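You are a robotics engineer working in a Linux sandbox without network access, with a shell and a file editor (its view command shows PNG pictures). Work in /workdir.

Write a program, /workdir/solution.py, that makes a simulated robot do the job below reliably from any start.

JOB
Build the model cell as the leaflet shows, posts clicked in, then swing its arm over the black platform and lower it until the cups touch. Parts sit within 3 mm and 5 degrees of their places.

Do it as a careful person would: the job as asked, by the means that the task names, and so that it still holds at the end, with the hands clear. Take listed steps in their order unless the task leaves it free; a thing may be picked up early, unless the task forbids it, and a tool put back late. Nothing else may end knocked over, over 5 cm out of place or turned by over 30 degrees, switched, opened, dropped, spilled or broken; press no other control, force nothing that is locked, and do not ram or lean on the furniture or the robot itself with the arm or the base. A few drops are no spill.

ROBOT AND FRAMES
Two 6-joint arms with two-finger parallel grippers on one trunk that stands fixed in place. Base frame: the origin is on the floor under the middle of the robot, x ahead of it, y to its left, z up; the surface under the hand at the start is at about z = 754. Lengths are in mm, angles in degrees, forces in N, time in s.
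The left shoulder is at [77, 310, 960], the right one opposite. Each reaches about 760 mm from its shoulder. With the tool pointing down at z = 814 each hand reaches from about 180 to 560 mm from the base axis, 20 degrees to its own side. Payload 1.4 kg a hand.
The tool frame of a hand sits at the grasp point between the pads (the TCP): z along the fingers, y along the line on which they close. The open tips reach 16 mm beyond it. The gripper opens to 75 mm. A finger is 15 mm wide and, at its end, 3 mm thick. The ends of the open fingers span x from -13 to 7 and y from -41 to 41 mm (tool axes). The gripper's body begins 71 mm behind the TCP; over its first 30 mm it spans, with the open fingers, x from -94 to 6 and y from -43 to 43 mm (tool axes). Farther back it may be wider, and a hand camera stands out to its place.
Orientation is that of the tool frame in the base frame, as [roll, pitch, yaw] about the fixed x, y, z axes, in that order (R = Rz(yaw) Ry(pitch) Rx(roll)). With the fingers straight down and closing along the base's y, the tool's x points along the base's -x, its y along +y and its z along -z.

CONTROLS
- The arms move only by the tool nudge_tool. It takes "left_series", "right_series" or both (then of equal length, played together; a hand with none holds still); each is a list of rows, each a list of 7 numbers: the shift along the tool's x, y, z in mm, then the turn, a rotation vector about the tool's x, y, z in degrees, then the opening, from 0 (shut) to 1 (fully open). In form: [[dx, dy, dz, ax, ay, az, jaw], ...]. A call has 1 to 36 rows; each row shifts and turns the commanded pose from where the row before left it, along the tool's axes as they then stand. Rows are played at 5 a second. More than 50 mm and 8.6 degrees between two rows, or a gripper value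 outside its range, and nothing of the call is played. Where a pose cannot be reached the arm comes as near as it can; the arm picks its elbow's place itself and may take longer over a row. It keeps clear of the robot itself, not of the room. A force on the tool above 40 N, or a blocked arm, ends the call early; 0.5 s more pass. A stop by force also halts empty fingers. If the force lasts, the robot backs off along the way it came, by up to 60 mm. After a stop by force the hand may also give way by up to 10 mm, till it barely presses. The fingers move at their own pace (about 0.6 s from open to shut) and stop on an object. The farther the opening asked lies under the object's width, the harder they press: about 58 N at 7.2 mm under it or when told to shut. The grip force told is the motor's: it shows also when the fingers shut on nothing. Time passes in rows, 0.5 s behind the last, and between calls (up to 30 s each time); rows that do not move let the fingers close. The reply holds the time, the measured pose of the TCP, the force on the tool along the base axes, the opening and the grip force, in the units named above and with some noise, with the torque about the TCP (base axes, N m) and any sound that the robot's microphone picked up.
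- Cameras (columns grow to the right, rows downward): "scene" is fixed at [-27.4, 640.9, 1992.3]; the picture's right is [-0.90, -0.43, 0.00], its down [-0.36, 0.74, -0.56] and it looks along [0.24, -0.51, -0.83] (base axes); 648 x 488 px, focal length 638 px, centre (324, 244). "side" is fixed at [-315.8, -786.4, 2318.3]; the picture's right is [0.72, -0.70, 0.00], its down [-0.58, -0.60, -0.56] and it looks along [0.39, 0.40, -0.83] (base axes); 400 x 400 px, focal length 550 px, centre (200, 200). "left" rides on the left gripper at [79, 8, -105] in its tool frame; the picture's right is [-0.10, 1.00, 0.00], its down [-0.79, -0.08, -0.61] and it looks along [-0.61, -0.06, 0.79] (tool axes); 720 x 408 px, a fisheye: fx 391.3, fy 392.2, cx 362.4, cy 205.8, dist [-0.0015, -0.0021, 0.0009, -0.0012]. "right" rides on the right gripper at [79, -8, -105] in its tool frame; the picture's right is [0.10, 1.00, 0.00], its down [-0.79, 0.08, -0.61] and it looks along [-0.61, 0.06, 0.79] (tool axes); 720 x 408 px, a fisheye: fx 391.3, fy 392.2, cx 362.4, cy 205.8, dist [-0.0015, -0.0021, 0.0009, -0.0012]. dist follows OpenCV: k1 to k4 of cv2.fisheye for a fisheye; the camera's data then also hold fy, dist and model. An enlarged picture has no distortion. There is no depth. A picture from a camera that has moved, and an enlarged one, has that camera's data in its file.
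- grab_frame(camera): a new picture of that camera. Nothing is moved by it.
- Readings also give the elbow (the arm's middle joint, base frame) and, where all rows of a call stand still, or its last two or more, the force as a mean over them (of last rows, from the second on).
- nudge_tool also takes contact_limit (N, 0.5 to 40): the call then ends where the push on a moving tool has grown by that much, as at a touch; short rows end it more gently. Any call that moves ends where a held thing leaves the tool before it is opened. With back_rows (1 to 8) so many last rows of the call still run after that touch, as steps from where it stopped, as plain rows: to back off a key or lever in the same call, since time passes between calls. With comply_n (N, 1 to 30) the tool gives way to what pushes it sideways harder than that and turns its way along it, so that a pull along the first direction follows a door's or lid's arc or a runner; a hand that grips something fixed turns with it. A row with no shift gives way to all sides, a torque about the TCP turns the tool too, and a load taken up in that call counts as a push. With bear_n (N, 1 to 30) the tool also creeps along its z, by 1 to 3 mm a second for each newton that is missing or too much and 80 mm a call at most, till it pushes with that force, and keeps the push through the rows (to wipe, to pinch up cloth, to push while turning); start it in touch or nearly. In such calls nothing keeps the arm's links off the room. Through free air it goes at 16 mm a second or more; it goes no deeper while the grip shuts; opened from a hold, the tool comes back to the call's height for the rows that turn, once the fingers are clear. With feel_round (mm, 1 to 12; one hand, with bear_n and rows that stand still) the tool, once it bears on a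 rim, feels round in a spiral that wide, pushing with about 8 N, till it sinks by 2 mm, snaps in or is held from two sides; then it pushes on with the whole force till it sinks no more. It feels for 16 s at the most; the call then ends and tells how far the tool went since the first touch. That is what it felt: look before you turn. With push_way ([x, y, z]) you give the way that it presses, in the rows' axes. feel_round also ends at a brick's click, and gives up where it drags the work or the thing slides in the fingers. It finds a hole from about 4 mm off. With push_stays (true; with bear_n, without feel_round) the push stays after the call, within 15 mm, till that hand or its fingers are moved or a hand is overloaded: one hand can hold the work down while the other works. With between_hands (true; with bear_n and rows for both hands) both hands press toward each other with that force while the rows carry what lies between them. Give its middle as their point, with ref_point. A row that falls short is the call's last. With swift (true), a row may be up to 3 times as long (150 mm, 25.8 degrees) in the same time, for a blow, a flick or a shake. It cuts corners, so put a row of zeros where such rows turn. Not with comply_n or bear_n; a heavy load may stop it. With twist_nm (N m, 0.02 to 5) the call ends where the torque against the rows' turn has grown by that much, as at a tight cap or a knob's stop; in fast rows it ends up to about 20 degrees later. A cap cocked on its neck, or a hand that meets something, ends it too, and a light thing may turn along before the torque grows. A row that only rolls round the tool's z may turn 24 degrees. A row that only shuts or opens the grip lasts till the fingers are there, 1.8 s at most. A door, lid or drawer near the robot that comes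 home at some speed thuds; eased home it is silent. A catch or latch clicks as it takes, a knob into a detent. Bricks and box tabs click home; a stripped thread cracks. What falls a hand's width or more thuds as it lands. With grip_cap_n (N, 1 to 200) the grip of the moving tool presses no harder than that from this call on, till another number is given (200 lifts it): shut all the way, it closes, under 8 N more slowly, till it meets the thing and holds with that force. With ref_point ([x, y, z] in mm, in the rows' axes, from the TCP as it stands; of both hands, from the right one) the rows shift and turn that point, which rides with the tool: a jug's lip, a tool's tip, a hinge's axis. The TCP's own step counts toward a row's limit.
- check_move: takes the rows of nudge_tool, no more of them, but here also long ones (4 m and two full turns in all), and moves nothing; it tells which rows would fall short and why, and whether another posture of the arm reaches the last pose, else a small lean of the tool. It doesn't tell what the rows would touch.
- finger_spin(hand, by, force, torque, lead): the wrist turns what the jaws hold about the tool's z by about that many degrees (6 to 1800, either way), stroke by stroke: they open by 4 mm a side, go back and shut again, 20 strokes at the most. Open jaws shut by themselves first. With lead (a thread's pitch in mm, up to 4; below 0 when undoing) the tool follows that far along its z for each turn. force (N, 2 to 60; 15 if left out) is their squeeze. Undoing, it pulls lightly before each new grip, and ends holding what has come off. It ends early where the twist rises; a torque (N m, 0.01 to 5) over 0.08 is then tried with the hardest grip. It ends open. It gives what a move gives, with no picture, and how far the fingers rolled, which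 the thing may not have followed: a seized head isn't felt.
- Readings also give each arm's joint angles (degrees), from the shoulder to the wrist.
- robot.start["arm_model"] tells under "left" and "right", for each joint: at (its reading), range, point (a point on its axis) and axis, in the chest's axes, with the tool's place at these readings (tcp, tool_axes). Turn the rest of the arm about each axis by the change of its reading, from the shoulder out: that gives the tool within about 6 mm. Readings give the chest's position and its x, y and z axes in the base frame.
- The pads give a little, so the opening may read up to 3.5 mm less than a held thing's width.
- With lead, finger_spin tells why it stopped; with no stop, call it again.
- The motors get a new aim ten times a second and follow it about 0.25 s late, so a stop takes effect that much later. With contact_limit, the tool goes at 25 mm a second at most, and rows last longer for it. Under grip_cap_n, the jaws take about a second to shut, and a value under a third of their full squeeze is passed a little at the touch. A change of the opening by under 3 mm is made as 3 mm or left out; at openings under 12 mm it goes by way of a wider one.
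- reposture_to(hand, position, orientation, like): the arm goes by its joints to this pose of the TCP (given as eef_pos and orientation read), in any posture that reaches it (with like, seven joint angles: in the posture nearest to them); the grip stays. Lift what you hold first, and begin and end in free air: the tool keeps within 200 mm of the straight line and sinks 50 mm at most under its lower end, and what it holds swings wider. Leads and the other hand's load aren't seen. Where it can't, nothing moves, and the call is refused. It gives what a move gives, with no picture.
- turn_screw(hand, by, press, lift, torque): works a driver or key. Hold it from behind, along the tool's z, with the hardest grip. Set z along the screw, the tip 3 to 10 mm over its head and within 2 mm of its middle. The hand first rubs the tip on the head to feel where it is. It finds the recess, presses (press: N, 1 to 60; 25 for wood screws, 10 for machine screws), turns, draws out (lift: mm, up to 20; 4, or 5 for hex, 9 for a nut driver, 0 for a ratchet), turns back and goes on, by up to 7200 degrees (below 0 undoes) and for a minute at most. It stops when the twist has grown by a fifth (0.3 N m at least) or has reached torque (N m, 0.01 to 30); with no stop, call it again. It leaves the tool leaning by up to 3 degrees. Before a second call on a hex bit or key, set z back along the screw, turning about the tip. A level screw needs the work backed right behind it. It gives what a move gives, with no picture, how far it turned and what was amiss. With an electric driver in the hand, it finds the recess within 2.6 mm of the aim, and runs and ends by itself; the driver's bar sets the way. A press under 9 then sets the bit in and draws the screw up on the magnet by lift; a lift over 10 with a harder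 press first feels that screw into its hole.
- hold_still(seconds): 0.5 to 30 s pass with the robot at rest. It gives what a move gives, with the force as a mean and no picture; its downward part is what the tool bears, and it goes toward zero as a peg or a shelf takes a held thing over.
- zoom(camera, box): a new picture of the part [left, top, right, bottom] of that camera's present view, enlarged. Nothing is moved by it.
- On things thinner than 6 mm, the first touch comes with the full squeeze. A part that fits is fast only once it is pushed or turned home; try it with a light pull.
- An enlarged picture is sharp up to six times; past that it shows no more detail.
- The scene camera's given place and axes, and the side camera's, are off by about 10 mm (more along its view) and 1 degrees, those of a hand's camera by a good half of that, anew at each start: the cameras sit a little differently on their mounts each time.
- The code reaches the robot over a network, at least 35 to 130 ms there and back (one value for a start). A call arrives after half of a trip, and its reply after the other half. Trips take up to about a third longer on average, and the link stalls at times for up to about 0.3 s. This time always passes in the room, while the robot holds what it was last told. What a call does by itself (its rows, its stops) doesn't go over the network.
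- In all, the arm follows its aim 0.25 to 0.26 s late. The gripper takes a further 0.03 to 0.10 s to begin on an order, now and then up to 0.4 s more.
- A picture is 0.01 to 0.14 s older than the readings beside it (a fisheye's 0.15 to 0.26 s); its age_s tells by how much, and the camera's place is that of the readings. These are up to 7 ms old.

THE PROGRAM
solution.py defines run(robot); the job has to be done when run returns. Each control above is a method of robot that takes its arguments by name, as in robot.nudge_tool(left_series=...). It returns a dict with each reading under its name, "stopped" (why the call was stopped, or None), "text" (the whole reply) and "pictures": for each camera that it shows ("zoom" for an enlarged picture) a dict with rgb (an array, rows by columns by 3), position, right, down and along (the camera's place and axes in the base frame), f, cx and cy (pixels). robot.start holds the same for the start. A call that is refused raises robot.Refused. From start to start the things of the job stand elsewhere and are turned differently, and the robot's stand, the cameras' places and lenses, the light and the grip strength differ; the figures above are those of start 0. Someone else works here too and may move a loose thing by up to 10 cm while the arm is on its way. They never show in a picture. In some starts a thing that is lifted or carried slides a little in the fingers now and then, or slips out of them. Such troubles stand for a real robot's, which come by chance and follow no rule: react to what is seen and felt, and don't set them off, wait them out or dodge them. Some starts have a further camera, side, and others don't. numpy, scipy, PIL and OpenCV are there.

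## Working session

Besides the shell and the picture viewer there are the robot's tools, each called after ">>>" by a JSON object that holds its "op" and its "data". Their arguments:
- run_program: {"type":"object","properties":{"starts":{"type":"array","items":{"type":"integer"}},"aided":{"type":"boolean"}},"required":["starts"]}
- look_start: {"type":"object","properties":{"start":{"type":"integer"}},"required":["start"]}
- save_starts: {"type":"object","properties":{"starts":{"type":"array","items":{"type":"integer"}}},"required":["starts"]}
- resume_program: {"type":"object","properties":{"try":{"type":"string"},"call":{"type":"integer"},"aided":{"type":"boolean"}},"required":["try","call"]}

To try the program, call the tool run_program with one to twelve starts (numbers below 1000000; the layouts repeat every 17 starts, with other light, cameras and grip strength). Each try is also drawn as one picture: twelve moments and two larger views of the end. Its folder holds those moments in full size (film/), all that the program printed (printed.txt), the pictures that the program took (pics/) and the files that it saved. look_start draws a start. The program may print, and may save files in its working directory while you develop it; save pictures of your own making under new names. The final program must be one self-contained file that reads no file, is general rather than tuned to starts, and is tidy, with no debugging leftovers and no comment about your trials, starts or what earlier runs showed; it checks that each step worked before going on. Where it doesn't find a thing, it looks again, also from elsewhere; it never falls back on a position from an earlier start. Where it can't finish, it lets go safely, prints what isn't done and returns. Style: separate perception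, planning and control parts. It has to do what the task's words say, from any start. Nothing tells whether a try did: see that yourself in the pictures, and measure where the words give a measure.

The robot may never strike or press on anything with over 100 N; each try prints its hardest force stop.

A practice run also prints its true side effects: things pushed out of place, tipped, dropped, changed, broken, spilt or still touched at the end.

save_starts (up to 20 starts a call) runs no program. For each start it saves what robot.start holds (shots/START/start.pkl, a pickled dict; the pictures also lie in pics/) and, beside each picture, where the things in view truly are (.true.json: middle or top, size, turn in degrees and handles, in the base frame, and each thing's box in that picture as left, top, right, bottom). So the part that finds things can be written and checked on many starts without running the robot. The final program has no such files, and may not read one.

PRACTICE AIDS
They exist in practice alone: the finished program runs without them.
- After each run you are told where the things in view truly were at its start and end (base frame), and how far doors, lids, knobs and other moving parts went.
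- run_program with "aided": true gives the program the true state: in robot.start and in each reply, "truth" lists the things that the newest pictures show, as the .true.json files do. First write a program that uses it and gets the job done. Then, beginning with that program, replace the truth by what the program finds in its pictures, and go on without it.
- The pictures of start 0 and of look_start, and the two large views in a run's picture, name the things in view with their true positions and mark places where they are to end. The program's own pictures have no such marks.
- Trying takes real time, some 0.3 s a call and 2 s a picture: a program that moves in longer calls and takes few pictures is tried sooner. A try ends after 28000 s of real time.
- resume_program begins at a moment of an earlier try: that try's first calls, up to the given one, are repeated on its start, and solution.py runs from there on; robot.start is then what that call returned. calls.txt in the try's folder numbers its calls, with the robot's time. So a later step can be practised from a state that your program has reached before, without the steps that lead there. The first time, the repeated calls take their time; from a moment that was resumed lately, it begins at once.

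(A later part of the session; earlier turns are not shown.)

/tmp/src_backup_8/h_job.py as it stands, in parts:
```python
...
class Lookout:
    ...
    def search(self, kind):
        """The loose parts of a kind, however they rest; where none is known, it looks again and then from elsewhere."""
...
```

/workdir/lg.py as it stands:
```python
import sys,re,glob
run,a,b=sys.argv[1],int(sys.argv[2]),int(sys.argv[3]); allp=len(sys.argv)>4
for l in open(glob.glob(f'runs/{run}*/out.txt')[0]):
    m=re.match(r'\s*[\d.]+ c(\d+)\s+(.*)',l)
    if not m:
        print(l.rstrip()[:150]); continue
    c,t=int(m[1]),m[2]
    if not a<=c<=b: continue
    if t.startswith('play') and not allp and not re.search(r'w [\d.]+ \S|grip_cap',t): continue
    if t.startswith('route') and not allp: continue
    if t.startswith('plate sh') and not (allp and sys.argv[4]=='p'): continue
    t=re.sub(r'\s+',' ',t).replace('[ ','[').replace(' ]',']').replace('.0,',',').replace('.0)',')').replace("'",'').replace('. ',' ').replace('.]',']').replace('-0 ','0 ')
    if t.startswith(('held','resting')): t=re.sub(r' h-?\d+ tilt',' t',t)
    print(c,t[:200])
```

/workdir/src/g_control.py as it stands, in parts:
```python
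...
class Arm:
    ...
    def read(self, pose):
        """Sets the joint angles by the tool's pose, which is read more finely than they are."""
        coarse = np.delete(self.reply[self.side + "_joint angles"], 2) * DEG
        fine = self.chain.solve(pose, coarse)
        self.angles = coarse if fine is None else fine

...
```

```bash
cd /workdir; cat hops.py; python3 hops.py 038; python3 - <<'P'
import re,glob
for f in sorted(glob.glob('runs/038_*/out.txt')):
    L=open(f).read().splitlines()
    slid=[];F=0;nf=0;ra=0
    for l in L:
        m=re.search(r'c(\d+)\s+held (\w+) .* d \[([^\]]*)\]',l)
        if m:
            d=[float(x) for x in m[3].split()]
            if max(map(abs,d[:3]))>3 or max(map(abs,d[3:]))>5: slid.append((m[1],m[2],[round(x) for x in d]))
        m=re.search(r' F \[([^\]]*)\]',l)
        if m: F=max(F,sum(float(x)**2 for x in m[1].split())**.5)
        if 'resting' in l and 'False' in l: nf+=1
    print(f[5:16],'F%.0f'%F,'notseen',nf,'plans',sum(' plan ' in l for l in L),'thud',sum('thud' in l for l in L),'snap',sum('snap' in l for l in L),'leant',sum('leant' in l for l in L),slid[:4])
P
```

```text
import sys,re,glob
for run in sorted(sum((glob.glob(f'runs/{r}*/out.txt') for r in sys.argv[1:]),[])):
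    seq=[];n=0;kind=None;last=''
    for l in open(run):
        m=re.search(r'play \w (\d+) ',l)
        if m: last=int(m[1])
        m=re.search(r'held (\w+)',l)
        if m: kind=m[1]; n+=1
        if re.search(r' plan | handhold |TROUBLE|end$',l):
            if n: seq.append(f'{kind[:2]}{n-3}')
            n=0
            if 'TROUBLE' in l: seq.append('!')
            if 'handhold' in l: seq.append('H')
    print(run.split('/')[1],*seq,l.split()[:2])
038_start48 ch1 ch2 ch2 po9 po4 po5 pl1 H H ['906.4', 'c260']
038_start49 ch1 ch2 ch1 po3 po3 po4 pl1 H H ['878.1', 'c245']
038_start50 ch1 ch1 ch1 po3 po3 po6 pl1 H H ['1040.0', 'c260']
038_start51 ch3 ch1 ch1 po3 po4 po3 pl1 H H ['1002.7', 'c253']
038_start52 ch1 ch1 ch1 po3 po3 po4 pl1 H H ['849.9', 'c238']
038_start53 ch4 ch2 ch8 po4 po5 po5 pl1 H H ['955.0', 'c287']
038_start54 ch2 ch2 ch3 po3 po4 po4 pl1 H H ['907.8', 'c263']
038_start55 ch1 ch1 ch2 po3 po4 po4 pl1 H H ['890.0', 'c241']
038_start56 ch1 ch2 ch1 po4 po3 po3 pl1 H H ['949.9', 'c250']
038_start57 ch1 ch2 ch2 po3 po3 po3 pl1 H H ['932.3', 'c246']
038_start58 ch1 ch1 ch1 po5 po3 po3 pl1 H H ['929.3', 'c255']
038_start59 ch2 ch7 ch4 po3 po4 po3 pl1 H H ['875.5', 'c264']
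038_start48 F23 notseen 0 plans 7 thud 0 snap 3 leant 0 [('96', 'post', [-4, 0, 0, 0, -7, 1])]
038_start49 F24 notseen 1 plans 7 thud 0 snap 3 leant 0 []
038_start50 F28 notseen 1 plans 8 thud 0 snap 3 leant 0 []
038_start51 F24 notseen 1 plans 7 thud 0 snap 3 leant 0 []
038_start52 F25 notseen 0 plans 7 thud 0 snap 3 leant 0 []
038_start53 F24 notseen 0 plans 7 thud 0 snap 3 leant 0 []
038_start54 F28 notseen 0 plans 7 thud 0 snap 3 leant 0 []
038_start55 F18 notseen 0 plans 7 thud 0 snap 3 leant 0 []
038_start56 F22 notseen 2 plans 9 thud 0 snap 3 leant 0 []
038_start57 F28 notseen 0 plans 7 thud 0 snap 3 leant 0 []
038_start58 F27 notseen 2 plans 9 thud 0 snap 3 leant 0 []
038_start59 F27 notseen 0 plans 7 thud 0 snap 3 leant 0 []
```

View /workdir/runs/038_start53/film.png

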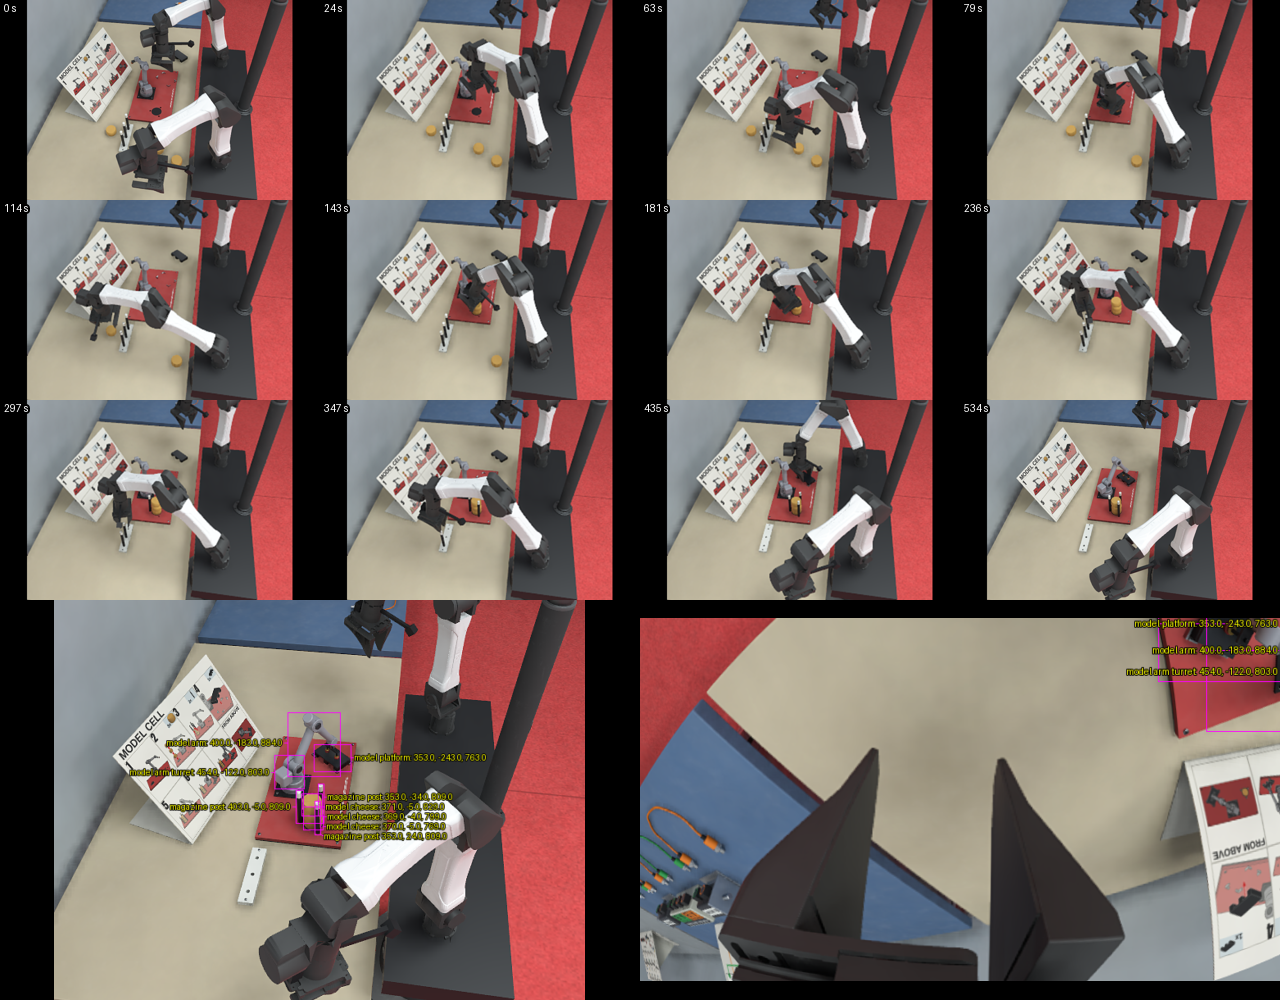

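```bash
cd /workdir && python3 lg.py 038_start48 86 116 a | grep -v route | cut -c1-170
```

```text
86 play l 14 p[-151.9 102.9 150.9] h12 l20 err [0.2 -0.2 0.1] r0.2 F [0 0 0] w 75.1
87 resting cheese [-76 119.9 74.9] t [0 0] d [0 0 0 -1 -0.1 -0.1] *0.98/183 TRUE [-76 120 75] -93.0
87 resting cheese [-74.6 120.1 15.9] t [0 -0] d [0 0 0 0.4 0.1 0.9] *0.97/137 TRUE [-75 120 15] 90.0
87 resting cheese [-75.2 119.6 44.8] t [0 0] d [0 0 0 -0.2 -0.4 -0.2] *1.00/45 TRUE [-75 120 45] -168.0
87 resting cheese [-76 119.9 74.9] t [0 0] d [0 0 0 0 0 -0] *0.98/183 TRUE [-76 120 75] -93.0
87 stock [(po, 43, 245), (po, 47, 345), (po, 39, 293), (pl, -109, -303)] t0.1
87 plan post [43 245 0] (284, left, 10, -90, 32) t1.9
88 play l 17 p[42.5 256.8 192.3] h-90 l10 err [-0.8 -1.1 1.6] r0.4 F [-2 1 -1] w 31.6
89 resting post [45.6 247 0.2] t [0 -0] d [0 0 0 2.3 1.5 0.2] 0.86/73 *0.86/79 TRUE [45 247 0] -90.0
89 stock [(po, 46, 247), (po, 47, 345), (po, 39, 293), (pl, -109, -303)] t0.0
90 play l 4 p[45.5 256.3 154.8] h-90 l10 err [-0.1 0.2 1.7] r0.2 F [0 0 1] w 31.6
91 resting post [45.7 247.1 0.4] t [0 -0] d [0 0 0 0.2 0.1 0.3] *0.75/68 TRUE [45 247 0] -90.0
92 play l 6 p[46.4 253.1 114.2] h-90 l10 err [0.7 0.6 2.8] r0.4 F [-1 -1 1] w 31.6
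93 play l 3 p[45.7 252.6 111.3] h-90 l10 err [0.6 0.6 2.6] r0.4 F [0 1 -0] w 31.6
94 play l 0 {grip_cap_n: 200} p[45.6 252.4 111.3] h-90 l10 err [0.5 0.4 2.6] r0.3 F [-1 0 1] w 10.9
95 play l 5 p[44.8 252.9 147.5] h-90 l10 err [-0.8 0.5 -4] r0.6 F [0 0 -1] w 10.9
96 held post [44.6 242.2 38.1] t [0.3 3.4] d [-3.7 0.2 0 -0.5 -6.8 1.2] *0.93/70 0.88/30 TRUE [44 247 36] -90.0
97 play l 12 p[-22.2 122.9 137.6] h-135 l7 err [-0.2 -0.6 -2.8] r0.6 F [1 -1 1] w 10.9
98 held post [-21.5 124.9 27.9] t [-1.9 -2.5] d [2.5 -2.3 0 4.6 4.4 0.5] 1.00/34 *0.85/58 TRUE [-25 122 26] -135.0
99 play l 3 p[-23.2 122 131.2] h-135 l10 err [1.1 -1.3 1.7] r0.3 F [-1 1 -0] w 10.9
100 play l 4 p[-28 123.1 119.7] h-135 l10 err [5.6 -2.6 13.1] r2.0 F [0 0 6] w 10.9
101 held post [-32.5 120.4 11] t [0.9 -0.3] d [0 0.2 0 -0.2 -0.1 0] 1.00/33 *0.68/47 TRUE [-33 119 10] -135.0
102 play l 6 p[-27.8 122.8 128.6] h-135 l10 err [-0.6 -0.6 -3.2] r0.4 F [0 0 -1] w 10.9
103 play l 2 p[-22.3 123.2 138.7] h-135 l10 err [-0.9 -1.5 -2.1] r0.5 F [0 0 -0] w 10.9
104 held post [-26.2 118.6 27.8] t [0 -0.1] d [-0.1 -0.2 0 0.4 -0.1 -0.1] 0.97/32 *0.84/62 TRUE [-27 118 27] -135.0
105 play l 4 p[-34 125.1 126.1] h-135 l10 err [-0.3 0.2 -2.1] r0.5 F [1 0 -1] w 10.9
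106 held post [-38.2 122.8 15.2] t [0.4 -0.5] d [0.2 0.2 0 -0.2 0.3 0] 0.93/14 *0.55/39 TRUE [-39 122 14] -135.0
107 play l 12 p[-35.8 124.5 120] h-134 l10 err [0.4 0.3 6.5] r0.7 F [-1 0 3] w 10.9
108 held post [-37.4 121.3 9.9] t [-1.1 -0.5] d [0.4 -0.3 0 0.7 0.8 0.1] 0.93/26 *0.54/38 TRUE [-39 120 9] -134.0
109 play l 12 p[-36.4 122.5 120.2] h-135 l11 err [0.9 -1.7 7.2] r0.6 F [-1 0 3] w 10.9
110 held post [-39.4 118.3 10] t [-0.3 0.2] d [0 0 0 0.1 -0.1 0.1] 0.95/20 *0.51/37 TRUE [-41 118 9] -135.0
111 play l 12 p[-37.7 123.9 119.8] h-135 l11 err [0.5 -0.8 7.1] r0.7 F [-1 1 2] w 10.9
112 held post [-41.5 119.1 9.8] t [-0.1 0.1] d [-0.1 0.1 0 -0.2 -0.1 -0.1] 0.94/16 *0.52/37 TRUE [-43 119 9] -135.0
113 play l 12 p[-38 123.5 119.8] h-135 l11 err [0.3 -1.5 7.1] r0.9 F [-1 0 3] w 10.9
114 held post [-41.5 119 9.8] t [-0.1 0.2] d [0 0 0 0 0 0] 1.00/17 *0.52/37 TRUE [-43 119 9] -135.0
115 play l 6 p[-38.7 123.5 132.6] h-135 l11 err [-1.6 -0.2 -3.3] r0.6 F [0 -1 -1] w 10.9
116 play l 2 p[-22.4 123 141.1] h-135 l10 err [-0.9 -1.9 0.8] r0.6 F [0 0 -0] w 10.9
```

```bash
cd /workdir && grep -n " plan " runs/038_start53/out.txt | cut -c1-100; python3 lg.py 038_start53 82 110 a | grep -v route | cut -c1-170
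```

```text
36: 186.6 c22  plan cheese [-116.  338.    1.] (347, 'left', 0, -15, 75) t26.0
77: 280.3 c49  plan cheese [128. 274.   1.] (307, 'left', 20, -90, 75) t16.4
112: 353.7 c72  plan cheese [-208.  390.    1.] (301, 'left', -20, 0, 75) t7.7
179: 462.1 c112  plan post [ 44. 242.   0.] (292, 'left', 10, -60, 32) t2.0
234: 569.9 c152  plan post [ 44. 298.   0.] (314, 'left', 0, -75, 32) t2.0
284: 664.6 c187  plan post [ 44. 346.   0.] (312, 'left', 10, -15, 32) t2.9
335: 791.0 c223  plan platform [-148. -334.   -5.] (321, 'right', 0, -40, 75) t1.2
82 play l 16 p[-76.1 119.8 103.1] h45 l-19 err [2.6 3.4 -2.3] r0.6 F [1 0 0] w 49.9
83 held cheese [-71.7 124.2 98.1] t [-0.5 -0.5] d [-0.1 0 0 0 0 -0.1] *0.55/70 TRUE [-71 124 98] -18.0
84 play l 4 p[-77 116.9 91.7] h45 l-19 err [2.5 1.3 1.3] r0.8 F [0 0 -1] w 49.9
85 play l 3 p[-79.3 116 89.2] h45 l-19 err [2.5 1.6 0.1] r0.8 F [0 1 -0] w 49.9
86 held cheese [-74.6 120.1 84.2] t [-0.6 -0.4] d [-0.1 0 0 0 0 0] *0.54/69 TRUE [-74 120 84] -18.0
87 play l 8 p[-79.3 114.6 79.8] h45 l-20 err [2.7 0.3 1.6] r0.8 F [0 0 -0] w 49.9
88 held cheese [-74.9 118.7 74.9] t [-0.3 0.1] d [-0.1 0 0 0 0 0] *0.59/75 TRUE [-75 119 75] -18.0
89 play l 8 p[-79.4 115.4 79.8] h45 l-20 err [2.8 0.3 1.7] r0.4 F [-1 -1 1] w 49.9
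90 held cheese [-75.7 118.6 75.1] t [0.2 0.3] d [0 0 0 -0.1 0 0.2] *0.57/73 TRUE [-76 118 75] -18.0
91 play l 8 p[-79.2 115.9 80.9] h45 l-20 err [2.7 0.3 2.7] r0.3 F [0 -1 1] w 49.9
92 held cheese [-75.6 118.9 76] t [0.3 0.1] d [0 0 0 0 0 -0] *0.55/71 TRUE [-76 119 76] -18.0
93 play l 8 p[-78.6 114.8 80.3] h45 l-20 err [3 -1.3 2.3] r0.4 F [1 1 -1] w 49.9
94 held cheese [-74.4 118.4 75.7] t [-0.1 0.3] d [0 0 0 0 0 -0.1] *0.56/72 TRUE [-74 118 76] -18.0
95 play l 5 p[-76.3 114.4 91.3] h45 l-20 err [2 -0.5 -5.6] r0.6 F [-1 0 -0] w 49.9
96 play l 2 p[-76.8 116.4 101] h45 l-20 err [1.8 0 -4.3] r0.6 F [-1 0 -1] w 49.9
97 held cheese [-73 119.2 95.9] t [0.4 -0.3] d [-0.1 0 0 0 0 0.1] *0.55/71 TRUE [-73 119 96] -18.0
98 play l 4 p[-76.8 116.1 92] h45 l-20 err [2 -0.7 1.6] r0.2 F [0 0 -0] w 49.9
99 held cheese [-73.1 119.4 87.4] t [-0.1 0.1] d [0 0 0 -0.1 0 0.1] *0.54/69 TRUE [-73 119 87] -18.0
100 play l 8 p[-77.3 116.5 79.8] h45 l-20 err [2.6 -0.6 1.8] r0.4 F [-1 -1 0] w 49.9
101 held cheese [-73.7 119.8 75.3] t [-0.2 0.1] d [0 0 0 0.1 0 -0.2] *0.55/70 TRUE [-74 120 75] -18.0
102 play l 8 p[-78.1 117.1 79.7] h45 l-20 err [2.5 -0.1 1.7] r0.1 F [-1 2 -0] w 49.9
103 held cheese [-74.2 120.3 75] t [0.2 -0.1] d [0 0 0 0.1 0 -0.1] *0.55/70 TRUE [-74 120 75] -18.0
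104 play l 0 p[-78 117 79.6] h45 l-20 err [2.6 -0.2 1.6] r0.2 F [-1 0 1] w 57.9
105 play l 0 p[-77.6 116.7 79.6] h45 l-20 err [3 -0.5 1.6] r0.2 F [-1 0 0] w 74.8
106 play l 4 p[-76 116.1 123.9] h45 l-20 err [1.6 -0.7 -5.7] r0.7 F [0 0 0] w 74.8
107 resting cheese [-74.1 120.3 75.8] t [0 0] d [0 0 0 0.1 -0.3 0.8] *0.88/77 TRUE [-74 120 75] -18.0
108 play l 19 p[-185.4 612.5 209.6] h35 l11 err [2 -2.3 1.2] r0.2 F [1 0 0] w 74.8
109 play r 22 p[-153.9 114.7 150.4] h5 l20 err [-0.4 1.6 -0.2] r0.4 F [0 0 -0] w 75.0
```

```bash
cd /workdir && python3 lg.py 038_start48 116 134 a | grep -v route | cut -c1-170; cat crop.py | head -20
```

```text
116 play l 2 p[-22.4 123 141.1] h-135 l10 err [-0.9 -1.9 0.8] r0.6 F [0 0 -0] w 10.9
117 held post [-25.2 116.2 30.7] t [-0.5 0.9] d [-0.6 0.2 0 -0.4 -1.1 -0.1] 0.97/33 *0.79/59 TRUE [-27 117 30] -135.0
118 play l 4 p[-34.4 124.6 125.6] h-135 l10 err [-0.5 -0.6 -2] r0.3 F [2 0 -0] w 10.9
119 held post [-38.2 121.6 14.9] t [0.3 -0.2] d [0.1 0.1 0 -0.1 0.2 0] 0.94/15 *0.53/38 TRUE [-39 121 14] -135.0
120 play l 12 p[-37.3 124.2 113.3] h-135 l10 err [-1.1 -0.6 -0.4] r0.2 F [0 1 1] w 10.9
121 held post [-41.4 120.6 2.7] t [0.1 -0.3] d [0.1 0.2 0 -0.3 0.2 0] 1.00/15 *0.51/36 TRUE [-42 120 2] -135.0
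122 play l 3 p[-38.7 123.6 111.9] h-135 l10 err [12.4 -6.4 15.8] r3.8 F [1 0 7] w 10.9
123 play l 2 p[-39.8 124.5 110.5] h-135 l10 err [18.9 -8.3 24] r5.8 F [-1 0 9] w 10.9
124 play l 2 p[-40.7 123.7 109.7] h-135 l10 err [25.9 -12.1 32.4] r7.8 F [-2 1 15] w 10.9
125 play l 2 p[-40.9 124.1 109.1] h-135 l10 err [33.6 -14.8 40] r9.9 F [1 0 18] w 10.9
126 play l 2 p[-41.7 124.1 108] h-135 l10 err [41 -18 46.4] r11.6 F [0 0 20] w 10.9
127 play l 2 p[-42.6 124.1 105.6] h-135 l11 err [48.5 -21.2 51.5] r13.3 F [2 0 23] w 10.9 heard: snap
128 play l 10 p[-37.6 123.6 111.3] h-134 l10 err [-0.9 -0.9 5.8] r0.5 F [1 1 3] w 10.9
129 play l 0 p[-37.5 123.2 108.2] h-135 l10 err [-0.8 -1.3 2.7] r0.3 F [0 -1 -0] w 19.0
130 play l 0 p[-36.9 122.9 107.4] h-135 l10 err [-0.2 -1.7 1.9] r0.3 F [-1 0 1] w 32.0
131 play l 3 p[-38.3 122.7 144.8] h-135 l10 err [-1.4 -0.2 -2.8] r0.5 F [0 1 -2] w 32.0
131 plan post [39 293 0] (310, left, 0, -75, 32) t1.9
132 play l 11 p[37.4 297.1 191.8] h-75 l0 err [-0.5 -1.5 1.5] r0.3 F [-1 0 -1] w 32.0
133 resting post [45.4 295 0.4] t [0 -0] d [0 0 0 6.1 1.5 0.4] *0.98/107 0.98/107 TRUE [45 295 0] -90.0
133 stock [(po, 47, 345), (po, 45, 295), (pl, -109, -303)] t0.0
134 play l 4 p[43.8 298 154.4] h-75 l0 err [-0.2 -2.2 1.7] r0.4 F [0 1 1] w 32.0
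# crop.py run x0 y0 x1 y1 scale cols calls...   (coordinates in the 720x408 picture)
import sys,glob,cv2,numpy as np
run=glob.glob(f'runs/{sys.argv[1]}*')[0]; x0,y0,x1,y1=[2*int(v) for v in sys.argv[2:6]]; s=float(sys.argv[6]); cols=int(sys.argv[7]); ims=[]
for c in sys.argv[8:]:
    im=cv2.resize(cv2.imread(f'{run}/fit_{int(c):03d}.jpg')[y0:y1,x0:x1],None,fx=s,fy=s,interpolation=cv2.INTER_AREA); cv2.putText(im,c,(3,14),0,.5,(0,255,0),1); ims.append(im)
h=max(i.shape[0] for i in ims);w=max(i.shape[1] for i in ims);W=np.zeros((h*((len(ims)+cols-1)//cols),w*cols,3),np.uint8)
for k,i in enumerate(ims): W[k//cols*h:k//cols*h+i.shape[0],k%cols*w:k%cols*w+i.shape[1]]=i
cv2.imwrite('v/a.png',W)
```

```bash
cd /workdir && cat src/b_parts.py; grep -n "def post_ends" -B32 -A22 src/c_vision.py
```

```text
# ---------------------------------------------------------------------------------------------
# The kit's and the hand's dimensions
# ---------------------------------------------------------------------------------------------

TABLE_Z = -14.0
PLATE = (-154.8, 65.0, -194.8, 184.8)
FOOT_HALF, FOOT_Z = 44.9, 4.0
DISC, DISC_RADIUS = vec(-75, 120, 0), 26.0
HOLE_HEADINGS, HOLE_CIRCLE, HOLE_RADIUS = (0, 120, 240), 33.2, 4.3
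HOLES = [DISC + HOLE_CIRCLE * level(heading) for heading in HOLE_HEADINGS]
NEST_HEADING = -127.9
NEST = 150 * level(NEST_HEADING)

CHEESE_HEIGHT, CHEESE_RADIUS, CHEESE_FACE_RADIUS = 30.0, 25.7, 23.0
POST_RADIUS, POST_HEIGHT, POST_CAP, PEG_LENGTH = 5.85, 117.0, 19.4, 10.0
PLATFORM_SIZE = vec(96, 54, 18)
LEAFLET_HALF, LEAFLET_SLOPE = 210.0, (vec(0, 0, TABLE_Z), vec(134, 0, 251))

# The model arm's setting is its swing and its rise in degrees, both counted from where it is to end.
# Its joints are given in its own axes (outward, sideways, up) as the leaflet's first picture shows it.
SWING, RISE = 0, 1
FIRST_SETTING = vec(70, 35)
SHOULDER, ELBOW, WRIST, CUPS = vec(14, 0, 64), vec(4.1, 0, 196.6), vec(120.4, 0, 148.3), vec(151.5, 0, 103.8)
SIDEWAYS, FOREARM = vec(0, 1, 0), unit(WRIST - ELBOW)

JAW_SPAN = 75.0
FINGER_REACH = 16.0
# One finger as its camera sees it, in the tool's axes with y counted from its pad: tip, outer and inner edge.
FINGER_TIP = [vec(5.3, 0, 15.4), vec(6.7, 1.2, 13.5)]
FINGER_OUTER = [vec(5.9, 3.2, 13.9), vec(6.2, 7.5, -12.1), vec(8.6, 22.7, -55.3)]
FINGER_INNER = [FINGER_TIP[0], vec(-5.5, 0.1, 15.7), vec(-18.9, 0.2, 1), vec(-46, 1.8, -30.4), vec(-62.1, 3.8, -43)]

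CHEESE_BODY = np.vstack([
    ring(CHEESE_RADIUS - (CHEESE_RADIUS - CHEESE_FACE_RADIUS) * s * s, s * (CHEESE_HEIGHT / 2 + 0.15))
    for s in np.linspace(-1, 1, 9)])
# Toppled parts have their own axes: z up, x along the part (from a post's cap to its peg), the origin where it is gripped.
ON_RIM = frame((0, 0, 0), turn([0, -90 * DEG, 0]))
LYING = shifted(ON_RIM, vec(105, 0, 0))
POST_BODY = np.vstack([ring(POST_RADIUS, 0), ring(POST_RADIUS, POST_HEIGHT)])
PLATFORM_BODIES = [box_corners((-48, 48), (-27, 27), (3.5, 9))] + [
    box_corners((x - 8, x + 8), (-27, 27), (-9, 3.5)) for x in (-40, 0, 40)]


def ground_under(places):
    x, y = places[..., 0], places[..., 1]
    return np.where((PLATE[0] < x) & (x < PLATE[1]) & (PLATE[2] < y) & (y < PLATE[3]), 0.0, TABLE_Z)


def cone(start, end, first_radius, last_radius):
    pose, (_, _, half), _ = rod(start, end, 0)
    return carry(pose, np.vstack([ring(first_radius, -half, 36), ring(last_radius, half, 36)]))


MODEL_LINKS = [cone(SHOULDER, ELBOW, 12.7, 11.8), cone(ELBOW, WRIST, 12.5, 8.5),
               cone(WRIST - 9.7 * SIDEWAYS, WRIST + 9.7 * SIDEWAYS, 13.2, 13.2)]
MODEL_CUPS = [cone(CUPS + y * SIDEWAYS + vec(-2.8, 0, 3.9), CUPS + y * SIDEWAYS, 6.6, 6.6) for y in (-19, 19)]


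def model_pose(setting):
    """The pose of the model arm's own axes."""
    hinge = frame(SHOULDER, turn(SIDEWAYS * (FIRST_SETTING[RISE] - setting[RISE]) * DEG)) @ frame(-SHOULDER)
    return upright((0, 0, 0), NEST_HEADING + setting[SWING]) @ hinge


def model_setting(point, place):
    """The setting at which a point in the model arm's plane is at this place."""
    rise = np.arctan2(place[2] - SHOULDER[2], norm(place[:2]) - SHOULDER[0]) - np.arctan2(*(point - SHOULDER)[::-2])
    return vec(wrap(heading_of(place) - NEST_HEADING), FIRST_SETTING[RISE] + rise / DEG)


def model_solids(setting):
    """The room that the model takes; its forearm comes last."""
    on_turret = [block((-34, 34), (-34, 34), (0, 45), 15), rod(SHOULDER - 14 * SIDEWAYS, SHOULDER + 22 * SIDEWAYS, 25),
                 block((-58, -10), (-28, 28), (40, 98), 5)]
    bar = CUPS + vec(-8, 0, 12)
    on_arm = [rod(SHOULDER, ELBOW, 15), rod(ELBOW - 8 * SIDEWAYS, ELBOW + 8 * SIDEWAYS, 23),
              rod(ELBOW - 28 * FOREARM, ELBOW + 22 * FOREARM, 19), rod(WRIST, (WRIST + CUPS) / 2, 9),
              rod(bar - 20 * SIDEWAYS, bar + 20 * SIDEWAYS, 20), rod(WRIST - 6 * SIDEWAYS, WRIST + 6 * SIDEWAYS, 15),
              rod(ELBOW, WRIST, 12)]
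    return placed_at(model_pose((setting[SWING], FIRST_SETTING[RISE])), on_turret) + placed_at(model_pose(setting), on_arm)


def leaflet_solid(pose):
    foot, top = LEAFLET_SLOPE
    slope = unit(top - foot)
    sheet = block((0, norm(top - foot)), (-LEAFLET_HALF, LEAFLET_HALF), (-40, 0))
    return placed_at(pose @ frame(foot, np.stack([slope, vec(0, 1, 0), np.cross(slope, (0, 1, 0))], 1)), [sheet])[0]


GROUND = [block((-1500, 1500), (-1500, 1500), (-300, TABLE_Z)), block(PLATE[:2], PLATE[2:], (-100, 0))]
RACK = block((-20, 20), (-30, 30), (-40, 0))
# The beam and the pole of the robot's stand, from the middle of its chest.
BEAM_FRONT = 168.0
STAND = [block((-130, BEAM_FRONT), (-430, 430), (-167, -107)), rod(vec(-60, 0, -110), vec(-60, 0, 800), 45)]


def arm_solids(posture):
    """A whole arm, as an obstacle for the other."""
    tool, _, points = posture
    return [rod(points[0], points[2], 55), rod(points[2], points[3], 65), rod(points[4], carry(tool, (-40, 0, -40)), 70),
            rod(carry(tool, (0, 0, -120)), carry(tool, (87, 0, -115)), 26)]


def hand_spheres(width):
    """The hand with its fingers this far apart, as rows of x, y, z and radius in the tool's axes."""
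    finger = [(x, thick / 2, z, thick / 2) for z, thick, xs in (
        (13, 5, (4, -4)), (2, 7, (3, -8, -19)), (-12, 9, (2, -15, -32)), (-25, 14, (0, -20, -45)),
        (-40, 19, (-2, -25, -50, -70)), (-55, 24, (-5, -30, -55, -85)), (-70, 24, (-5, -35))) for x in xs]
    spheres = [(x, sign * (y + width / 2), z, radius) for x, y, z, radius in finger for sign in (1, -1)]
    spheres += [(x, y, -86, 17) for x in (-10, -44, -78) for y in (-28, 0, 28)]
    spheres += [(x, y, -77, 8) for x in (0, -88) for y in (-37, 37)]
    spheres += [(-44, 0, z, 31) for z in (-115, -145, -175, -205)] + [(-82, 0, -108, 17)]
    spheres += [(87, 0, -115, 26), (55, 0, -121, 11), (30, 0, -124, 11), (5, 0, -127, 11)]
    return np.array(spheres, float)


275-    """What shows of the plate's edges, the turret's black foot, the disc and the holes."""
276-    edges = []
277-    for start, end, outward, slant in rectangle_sides(*PLATE, eye):
278-        if slant < 0:
279-            edges.append(straight_edge(start, end, outward, red_inside, 5))
280-        elif slant > 0.2:
281-            edges.append(straight_edge(start, end, outward, red_top, 7))
282-            edges.append(straight_edge(start + TABLE_Z * UP, end + TABLE_Z * UP, outward, dark_on_table, 7))
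283-    for start, end, outward, slant in rectangle_sides(-FOOT_HALF, FOOT_HALF, -FOOT_HALF, FOOT_HALF, eye):
284-        height = UP * (FOOT_Z if slant < 0 else 0)
285-        edges.append(straight_edge(start + height, end + height, outward, dark_on_red, 3))
286-    edges.append(round_edge(DISC, DISC_RADIUS, dark_on_red, 48))
287-    edges += [round_edge(hole, HOLE_RADIUS, dark_on_red, 12) for hole in HOLES]
288-    return [part_of(edge, ~obstacles.hide(edge.points, eye)) for edge in edges]
289-
290-
291-def cheese_outline(eye):
292-    """The top is told apart because it looks grey from a low angle."""
293-    rim, = silhouette([CHEESE_BODY], yellow_inside, eye)
294-    top = rim.points[:, 2] > CHEESE_HEIGHT / 2
295-    return [part_of(rim, ~top), part_of(rim, top)._replace(cue=sheen_inside)]
296-
297-
298-def rolled_cheese_outline(eye):
299-    return silhouette([carry(ON_RIM, CHEESE_BODY)], yellow_inside, eye)
300-
301-
302-def post_sides(eye):
303-    rim, = silhouette([POST_BODY], glossy_inside, eye, 2.4)
304-    return [part_of(rim, (rim.points[:, 2] > 0.1) & (rim.points[:, 2] < POST_HEIGHT - POST_CAP - 8))]
305-
306-
307:def post_ends(eye):
308-    """The near edge of the black rod's foot, and its border with the white cap."""
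309-    foot = round_edge(0 * UP, POST_RADIUS, glossy_inside, 60)
310-    cap = round_edge((POST_HEIGHT - POST_CAP) * UP, POST_RADIUS, white_inside, 48)
311-    foot, cap = (part_of(edge, edge.outward @ unit(eye * (1, 1, 0)) > 0.55) for edge in (foot, cap))
312-    return [edge._replace(outward=0 * edge.outward - UP) for edge in (foot, cap)]
313-
314-
315-def post_outline(eye):
316-    return post_sides(eye) + post_ends(eye)
317-
318-
319-def lying_post_outline(eye):
320-    rim, = silhouette([carry(LYING, POST_BODY)], black_inside, eye)
321-    beyond_cap = carry(inverse(LYING), rim.points)[:, 2] - (POST_HEIGHT - POST_CAP)
322-    return [part_of(rim, beyond_cap < -3), part_of(rim, beyond_cap > 3)._replace(cue=white_inside)]
323-
324-
325-def platform_outline(eye):
326-    return silhouette(PLATFORM_BODIES, black_inside, eye)
327-
328-
329-def model_outline(eye):
```

```bash
cd /workdir && python3 crop.py 038_start48 260 40 480 340 0.62 4 96 98 112 121
```

```text
(no output)
```

View /workdir/v/a.png

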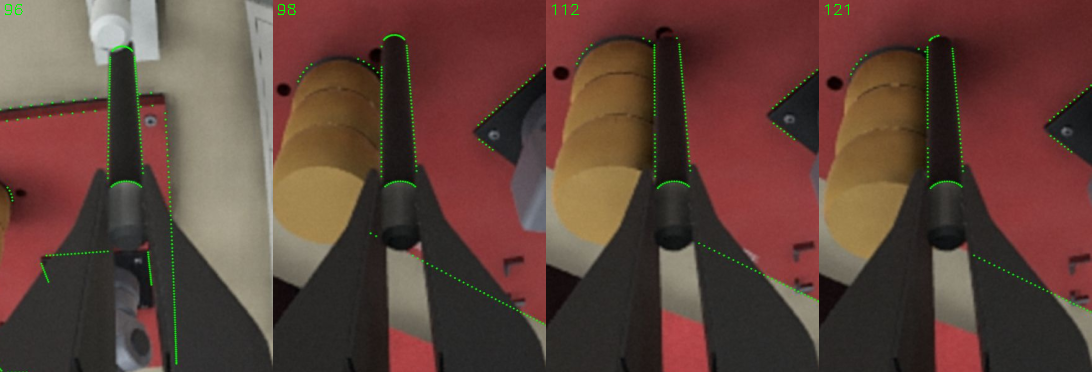

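```bash
cd /workdir && for f in $(ls -d runs/0[1-3][0-9]_start*/out.txt | grep -v /025_); do grep -H -m2 "left the tool" $f | sed -E 's/runs.//; s/.out.txt: *[0-9.]+//; s/ +/ /g; s/err \[.*w / w /; s/the held thing.*//' | cut -c1-150; done; ls -d runs/0[2-3][0-9]_start* | wc -l; sed -n 1,60p src/e_kinematics.py | head -5; grep -n "class Calibration" -A48 src/e_kinematics.py
```

```text
016_start1 c36 play l 18 p[-75.7 125.9 47.2] h-60 l20  w the measured one
026_start0 c52 play r 32 p[-128.3 35.6 109.6] h42 l-18  w the measured one
026_start1 c136 play l 6 p[-92.2 137. 125.3] h-135 l-5  w the measured one
029_start25 c160 play l 25 p[ 65.4 238.2 278.4] h3 l33  w the measured one
029_start25 c274 play l 7 p[-119.7 270.6 42.9] h-30 l30  w the measured one
63
# ---------------------------------------------------------------------------------------------
# The arms: kinematics, and their calibration from pictures of the plate
# ---------------------------------------------------------------------------------------------

Posture = namedtuple("Posture", "tool axes points")
49:class Calibration:
50-    """Tells where the tool truly is in the cell's frame, from the angles that the motors read.
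51-
52-    Its values are the pose of the arm's foot, each joint's zero, the sag of three joints under the
53-    arm's weight, and a last correction of the tool.
54-    """
55-
56-    SIGMAS = np.r_[[0.8 * DEG] * 3, [15] * 3, [2.5 * DEG] * 6, [0.3 * DEG] * 3, [0.3 * DEG] * 3, [0.7] * 3]
57-    PLAY = np.diag(np.r_[[0.12 * DEG] * 3, [0.6] * 3] ** 2)
58-
59-    def __init__(self, chain, base, mount):
60-        self.chain, self.first_base, self.mount = chain, base, mount
61-        self.values = np.zeros(len(self.SIGMAS))
62-        self.covariance = np.diag(self.SIGMAS ** 2)
63-        self.sightings = []
64-
65-    @property
66-    def base(self):
67-        foot = frame(self.chain.points[0])
68-        return nudged(self.first_base @ foot, self.values[:6]) @ inverse(foot)
69-
70-    def loads(self, angles):
71-        """The torques of the arm's weight on the shoulder, the elbow and the wrist, in N m."""
72-        tool, axes, points = self.chain.posture(angles)
73-        middles = np.array([points[1:3].mean(0), points[2:4].mean(0), carry(tool, (-40, 0, -140))])
74-        moments = np.cross(middles[None] - points[1:4, None], -UP) * vec(0.012, 0.010, 0.015)[:, None]
75-        return np.sum(axes[1:4] * np.sum(moments * np.triu(np.ones((3, 3)))[..., None], 1), 1)
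76-
77-    def bend(self, angles):
78-        return self.values[6:12] + np.r_[0, self.values[12:15] * self.loads(angles), 0, 0]
79-
80-    def posture(self, angles):
81-        """The true posture in the cell's frame."""
82-        tool, axes, points = self.chain.posture(angles + self.bend(angles))
83-        base = self.base
84-        return Posture(base @ tool @ nudged(np.eye(4), self.values[15:]), axes @ base[:3, :3].T, carry(base, points))
85-
86-    def solve(self, tool, near):
87-        """The angles that the motors read when the tool truly has this pose, or None."""
88-        true = self.chain.solve(inverse(self.base) @ tool @ inverse(nudged(np.eye(4), self.values[15:])), near)
89-        return None if true is None else true - self.bend(true - self.bend(true))
90-
91-    def camera(self, angles):
92-        """The camera's pose, and its slopes with respect to the values."""
93-        tool, axes, points = self.posture(angles)
94-        pose = tool @ self.mount
95-        joints = joint_slopes(axes, points, pose[:3, 3])
96-        foot, hand = (np.hstack([joint_slopes(rotation.T, origin, pose[:3, 3]), np.vstack([np.zeros((3, 3)), rotation])])
97-                      for rotation, origin in ((np.eye(3), points[0]), (tool[:3, :3], tool[:3, 3])))
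```

```bash
cd /workdir && cat src/f_planning.py
```

```text
# ---------------------------------------------------------------------------------------------
# Planning: hand poses, and free ways between them
# ---------------------------------------------------------------------------------------------

TRAVEL_MARGIN = 28.0
JOINT_MARGIN = 3 * DEG
LEAST_ELBOW = 30 * DEG  # short of this the arm is nearly stretched out
HOVER = 80.0
MODEL_OPENING = 46.0
MARKS = np.array([(0, 0, 60), (90, 0, -110), (-44, 0, -230)], float)


def grip_on(kind, lean):
    """The tool's pose in the axes of a part that it holds with this lean."""
    depth = kind.depth - 5.5 * abs(np.sin(lean * DEG))
    tip = vec(-depth * np.tan((24 - lean) * DEG), 0, kind.hold - depth)
    return hand_pose(tip, 0, lean) @ frame((0, 0, -FINGER_TIP[0][2]))


def backed_off(tool, distance):
    """The tool drawn back between straight up and its own axis, so that its camera sees where it was."""
    return shifted(tool, distance * unit(UP - tool[:3, 2]))


def looking_at(point, heading, lean, distance):
    """A tool pose whose camera sees the point above the fingertips."""
    return hand_pose(point, heading, lean) @ frame(-distance * vec(-0.45, 0, 0.89) - vec(79, 0, -105))


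def link_spheres(posture):
    """The wrist's motors, the forearm and the elbow."""
    _, _, elbow, wrist, motor, _ = posture.points
    ahead = unit(wrist - elbow)
    above = np.cross(ahead, posture.axes[2])
    spheres = [(*motor + 15 * unit(motor - posture.points[5] + posture.tool[:3, 2] * 35), 45), (*wrist, 42), (*elbow, 60)]
    return np.array(spheres + [(*elbow + k * (wrist - elbow) + 55 * (1 - k) * above, 42) for k in (0.25, 0.5, 0.75)])


class Planner:
    """Judges postures of one arm among fixed solids: with its hand as it is, or empty and opened to a width."""

    def __init__(self, arm, solids, width=None):
        self.calibration = arm.calibration
        self.things, self.ground = Obstacles(solids), Obstacles(GROUND)
        self.spheres = hand_spheres(width or max(arm.width, arm.opening))
        if arm.load and not width:
            held = arm.load.kind.spheres
            self.spheres = np.vstack([self.spheres, np.c_[carry(arm.load.pose, held[:, :3]), held[:, 3]]])
        self.limits = arm.chain.limits + [[JOINT_MARGIN], [-JOINT_MARGIN]]
        self.limits[0, 2] = LEAST_ELBOW

    def reach(self, tool, near=None):
        """The joint angles for a tool pose, or None."""
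        if near is None:
            chain = self.calibration.chain
            bearing = heading_of(carry(inverse(self.calibration.base), tool[:3, 3]) - chain.points[0])
            near = vec(bearing * chain.axes[0, 2], 35, 80, 55, 90, 0) * DEG
        angles = self.calibration.solve(tool, near)
        return angles if angles is not None and np.all((angles > self.limits[0]) & (angles < self.limits[1])) else None

    def clearance(self, angles, working=False):
        """The least gap between the arm and anything else; at work, fingertips and load may come near the ground."""
        posture = self.calibration.posture(angles)
        hand = np.c_[carry(posture.tool, self.spheres[:, :3]), self.spheres[:, 3]]
        upper_arm = Obstacles([rod(posture.points[0] - 60 * UP, posture.points[2], 48)])
        return min(self.things.gap(np.vstack([hand, link_spheres(posture)])), upper_arm.gap(hand),
                   self.ground.gap(hand[self.spheres[:, 2] < -30] if working else hand))

    def room(self, tools):
        """The least clearance at work in a row of tool poses, or None if one is out of reach."""
        angles, gaps = None, []
        for tool in tools:
            angles = self.reach(tool, angles)
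            if angles is None:
                return None
            gaps.append(self.clearance(angles, working=True))
        return min(gaps)

    def sees(self, tool, points):
        """The share of these points that the camera has in view."""
        camera = tool @ self.calibration.mount
        _, down, along = carry(inverse(camera), points).T
        return np.mean((abs(down) < 0.53 * along) & ~self.things.hide(points, camera[:3, 3]))

    def marks(self, angles):
        return carry(self.calibration.posture(angles).tool, MARKS)

    def route(self, start, goal):
        """Postures that lead from start to goal; near these two the way may be as tight as they are."""
        ends = [(self.marks(angles), self.clearance(angles)) for angles in (start, goal)]

        def spare(angles):
            marks = self.marks(angles)
            allowed = [gap - 2 + 0.2 * np.linalg.norm(marks - at, axis=1).max() for at, gap in ends]
            return self.clearance(angles) - min(TRAVEL_MARGIN, *allowed)

        def free(a, b):
            length = 1.3 * np.linalg.norm(self.marks(a) - self.marks(b), axis=1).max() + 1
            done = 0
            while done < length:
                gap = spare(a + (b - a) * done / length)
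                if gap < 0:
                    return False
                done += max(gap, 8)
            return True

        nodes, verdicts, random = [start, goal], {}, np.random.default_rng(0)
        for end in (start, goal):
            tool = self.calibration.posture(end).tool
            ways_out = (self.reach(away, end) for away in (drawn_back(tool, HOVER), shifted(tool, HOVER * UP)))
            nodes += [angles for angles in ways_out if angles is not None]
        for scatter in (0.3, 0.5, 0.8, 1.0, 1.0, 1.3, 1.3):
            marks = np.array([self.marks(angles) for angles in nodes])
            lengths = np.linalg.norm(marks[:, None] - marks, axis=-1).mean(-1) + 40
            while True:
                for (a, b), passable in verdicts.items():
                    if not passable:
                        lengths[a, b] = lengths[b, a] = 0
                distances, before = dijkstra(lengths, indices=1, return_predecessors=True)
                if np.isinf(distances[0]) or len(verdicts) > 12 * len(nodes):
                    break
                way = [0]
                while way[-1] != 1:
                    way.append(before[way[-1]])
                for a, b in zip(way, way[1:]):
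                    if (a, b) not in verdicts:
                        verdicts[a, b] = free(nodes[a], nodes[b])
                    if not verdicts[a, b]:
                        break
                else:
                    return [nodes[k] for k in way]
            for share in np.clip(random.uniform(-0.3, 1.3, 90), 0, 1):
                noise = scatter * random.normal(0, vec(16, 16, 20, 18, 12, 20) * DEG)
                angles = np.clip(start + share * (goal - start) + noise, *self.limits)
                if spare(angles) > 4:
                    nodes.append(angles)
        raise Trouble("no free way for the hand")


Choice = namedtuple("Choice", "score pose")
Transfer = namedtuple("Transfer", "score arm lean grip opening pose direct")
Handhold = namedtuple("Handhold", "score arm point grip end")


def best_turn(arm, planner, kind, pose, grip, way):
    """Of the poses that a part's symmetry allows, the one with the most room on a way and the best sight at its start."""
    choices = []
    for angle in np.arange(0, 360, kind.period):
        part = pose @ upright((0, 0, 0), angle)
        tools = way(part @ grip)
        turned = abs(wrap(heading_of(np.cross(tools[0][:3, 1], UP)) - heading_of(pose[:3, 3] - arm.foot)))
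        room = planner.room(tools) if turned < 118 else None
        if room is not None and room > 2:
            sight = planner.sees(tools[0], carry(part, kind.spheres[:, :3]))
            choices.append(Choice(30 * np.log(min(room, 30)) - turned / 10 + 80 * sight ** 2, part))
    return max(choices, key=lambda choice: choice.score, default=None)


def post_approach(outward):
    return 30 * UP + 16 * outward


def plan_put(arm, planner, kind, grip, goal, approach):
    return best_turn(arm, planner, kind, goal, grip, lambda tool: [
        tool, shifted(tool, approach), shifted(tool, kind.lift * UP)])


def plan_pick(arm, planner, thing, grip):
    return best_turn(arm, planner, thing.kind, thing.pose, grip, lambda tool: [
        backed_off(tool, HOVER), backed_off(tool, HOVER / 2), tool, shifted(tool, thing.kind.lift * UP)])


def plan_transfer(bench, thing, goal, approach):
    """Chooses the arm and the grip for taking a part and putting it directly at the goal, or None.

    A toppled part is only taken; so is one that is hemmed in, with any grip and the fingers just open enough.
    """
    kind = thing.kind

    def best(grips, direct, narrow):
        plans = []
        for arm, ((heading, lean), cost) in product(bench.arms, grips.items()):
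            grip = upright((0, 0, 0), heading) @ grip_on(kind, lean)
            opening = kind.width(grip) + 10 if narrow else kind.opening
            planner = Planner(arm, bench.standing(thing), opening)
            put = plan_put(arm, planner, kind, grip, goal, approach) if direct else Choice(0, None)
            pick = put and plan_pick(arm, planner, thing, grip)
            if pick:
                plans.append(Transfer(pick.score + put.score - cost, arm, lean, grip, opening, pick.pose, direct))
        return max(plans, key=lambda plan: plan.score, default=None)

    return best(kind.grips, not kind.fallen, False) or (None if kind is POST else best(STEEP_GRIPS | kind.grips, False, True))


def plan_search(bench):
    """Points whose pictures cover the table, those first that are nearest to where a part last went missing."""
    points = bench.missed * (1, 1, 0) + box_corners(range(-480, 481, 120), range(-1280, 1281, 320), [0])
    ahead, aside, _ = carry(inverse(bench.chest), points).T
    return sorted(points[(190 < ahead) & (ahead < 720) & (abs(aside) < 660)], key=lambda point: norm(point - bench.missed))


def open_spots(bench, arm):
    """Places on the bare table with room around them, those nearest to the hand first."""
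    things = Obstacles(bench.solids(arm))
    spots = [carry(bench.chest, (x, y, 0)) * (1, 1, 0) + TABLE_Z * UP for x, y in product(range(280, 600, 50), range(-420, 421, 60))]
    spots = [spot for spot in spots if 220 < norm((spot - arm.foot)[:2]) < 600
             and ground_under(spot + ring(45, 0, 8)).max() < 0 and things.gap(np.r_[spot + 20 * UP, 0][None]) > 55]
    return sorted(spots, key=lambda spot: norm(spot - arm.tool[:3, 3]))


def plan_uprighting(bench, arm):
    """Tool poses that drag a post's peg over the table, till the post has turned from across the fingers into line with them.

    Returns them with the post's last pose, or None.
    """
    planner = Planner(arm, bench.solids(arm), arm.width)
    pose = arm.load.pose @ LYING
    leans = np.linspace(np.arctan2(-pose[0, 2], -pose[2, 2]) / DEG, 5, 11)
    tilts = np.clip(leans[0] - leans + 3 * np.sign(leans[0]), -38, 38)
    for spot, aside in product(open_spots(bench, arm), (0, 30, -30, 60, -60, 90, -90, 120, -120)):
        start = upright(spot, heading_of(spot - arm.foot) + aside)
        posts = [start @ frame((0.5 * (lean - leans[0]), 0, 0), turn(-SIDEWAYS * tilt * DEG)) @ frame(PEG_LENGTH * UP)
                 for lean, tilt in zip(leans, tilts)]
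        tools = [post @ hand_pose(POST.hold * UP, 0, lean) @ frame(-carry(pose, POST.hold * UP)) for post, lean in zip(posts, leans)]
        if (planner.room([shifted(tools[0], 25 * UP), *tools[::2]]) or 0) > 15:
            return tools, posts[-1]
    return None


def plan_laying(bench, arm):
    """A pose in the open for the held part; a cheese on its rim is tipped so far that it falls flat."""
    planner, kind = Planner(arm, bench.solids(arm), arm.width + 16), arm.load.kind
    choices = []
    for rank, spot in enumerate(open_spots(bench, arm)[:15]):
        for heading, tilt in product(range(0, 360, 30), (50, -50) if kind is ROLLED_CHEESE else [0]):
            part = upright(spot, heading) @ frame((0, 0, 0), turn(SIDEWAYS * tilt * DEG))
            part[2, 3] += TABLE_Z + 1.5 - carry(part, kind.corners)[:, 2].min()
            tool = part @ inverse(arm.load.pose)
            points = carry(part, kind.spheres[:, :3])
            turned = abs(wrap(heading_of(np.cross(tool[:3, 1], UP)) - heading_of(spot - arm.foot)))
            if turned < 100 and ground_under(points).max() < 0 and planner.things.gap(np.c_[points, kind.spheres[:, 3]]) > 35:
                room = planner.room([tool, drawn_back(tool, 50), shifted(tool, 40 * UP)]) or 0
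                if room > 8:
                    choices.append(Choice(min(room, 25) - rank - turned / 5 - 40 * tool[2, 2], part))
    if not choices:
        raise Trouble(f"there is no room to lay the {kind.name} down")
    return max(choices, key=lambda choice: choice.score).pose


def drawn_back(tool, distance):
    return tool @ frame((0, 0, -distance))


def plan_handhold(bench, goal):
    """Chooses the grip on the model's forearm that takes it farthest towards a setting, or None."""
    settings = np.linspace(bench.setting, goal, 8)
    beyond = 8 * unit(goal - bench.setting)
    plans = []
    for arm in bench.arms:
        planners = [Planner(arm, bench.standing(model=model_solids(s)[:-1]), MODEL_OPENING) for s in settings]
        for along, heading, lean, roll in product((55, 75, 95), (0, 180), range(-30, 61, 15), (0, 25, -25, 50, -50)):
            point = ELBOW + along * FOREARM
            grip = frame(point, turn(FOREARM * roll * DEG)) @ drawn_back(hand_pose((0, 0, 0), heading, lean), 4)
            rooms = []
            for planner, setting in zip(planners, settings):
                tool = model_pose(setting) @ grip
                room = planner.room([tool, drawn_back(tool, HOVER / 2), drawn_back(tool, HOVER)])
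                if (room or 0) < 4 or planner.reach(model_pose(setting + beyond) @ grip) is None:
                    break
                rooms.append(room)
            if len(rooms) > 1:
                score = 40 * len(rooms) + 20 * np.log(min(*rooms, 15)) + along / 4 - abs(roll) / 5
                plans.append(Handhold(score, arm, point, grip, settings[len(rooms) - 1]))
    return max(plans, key=lambda plan: plan.score, default=None)
```

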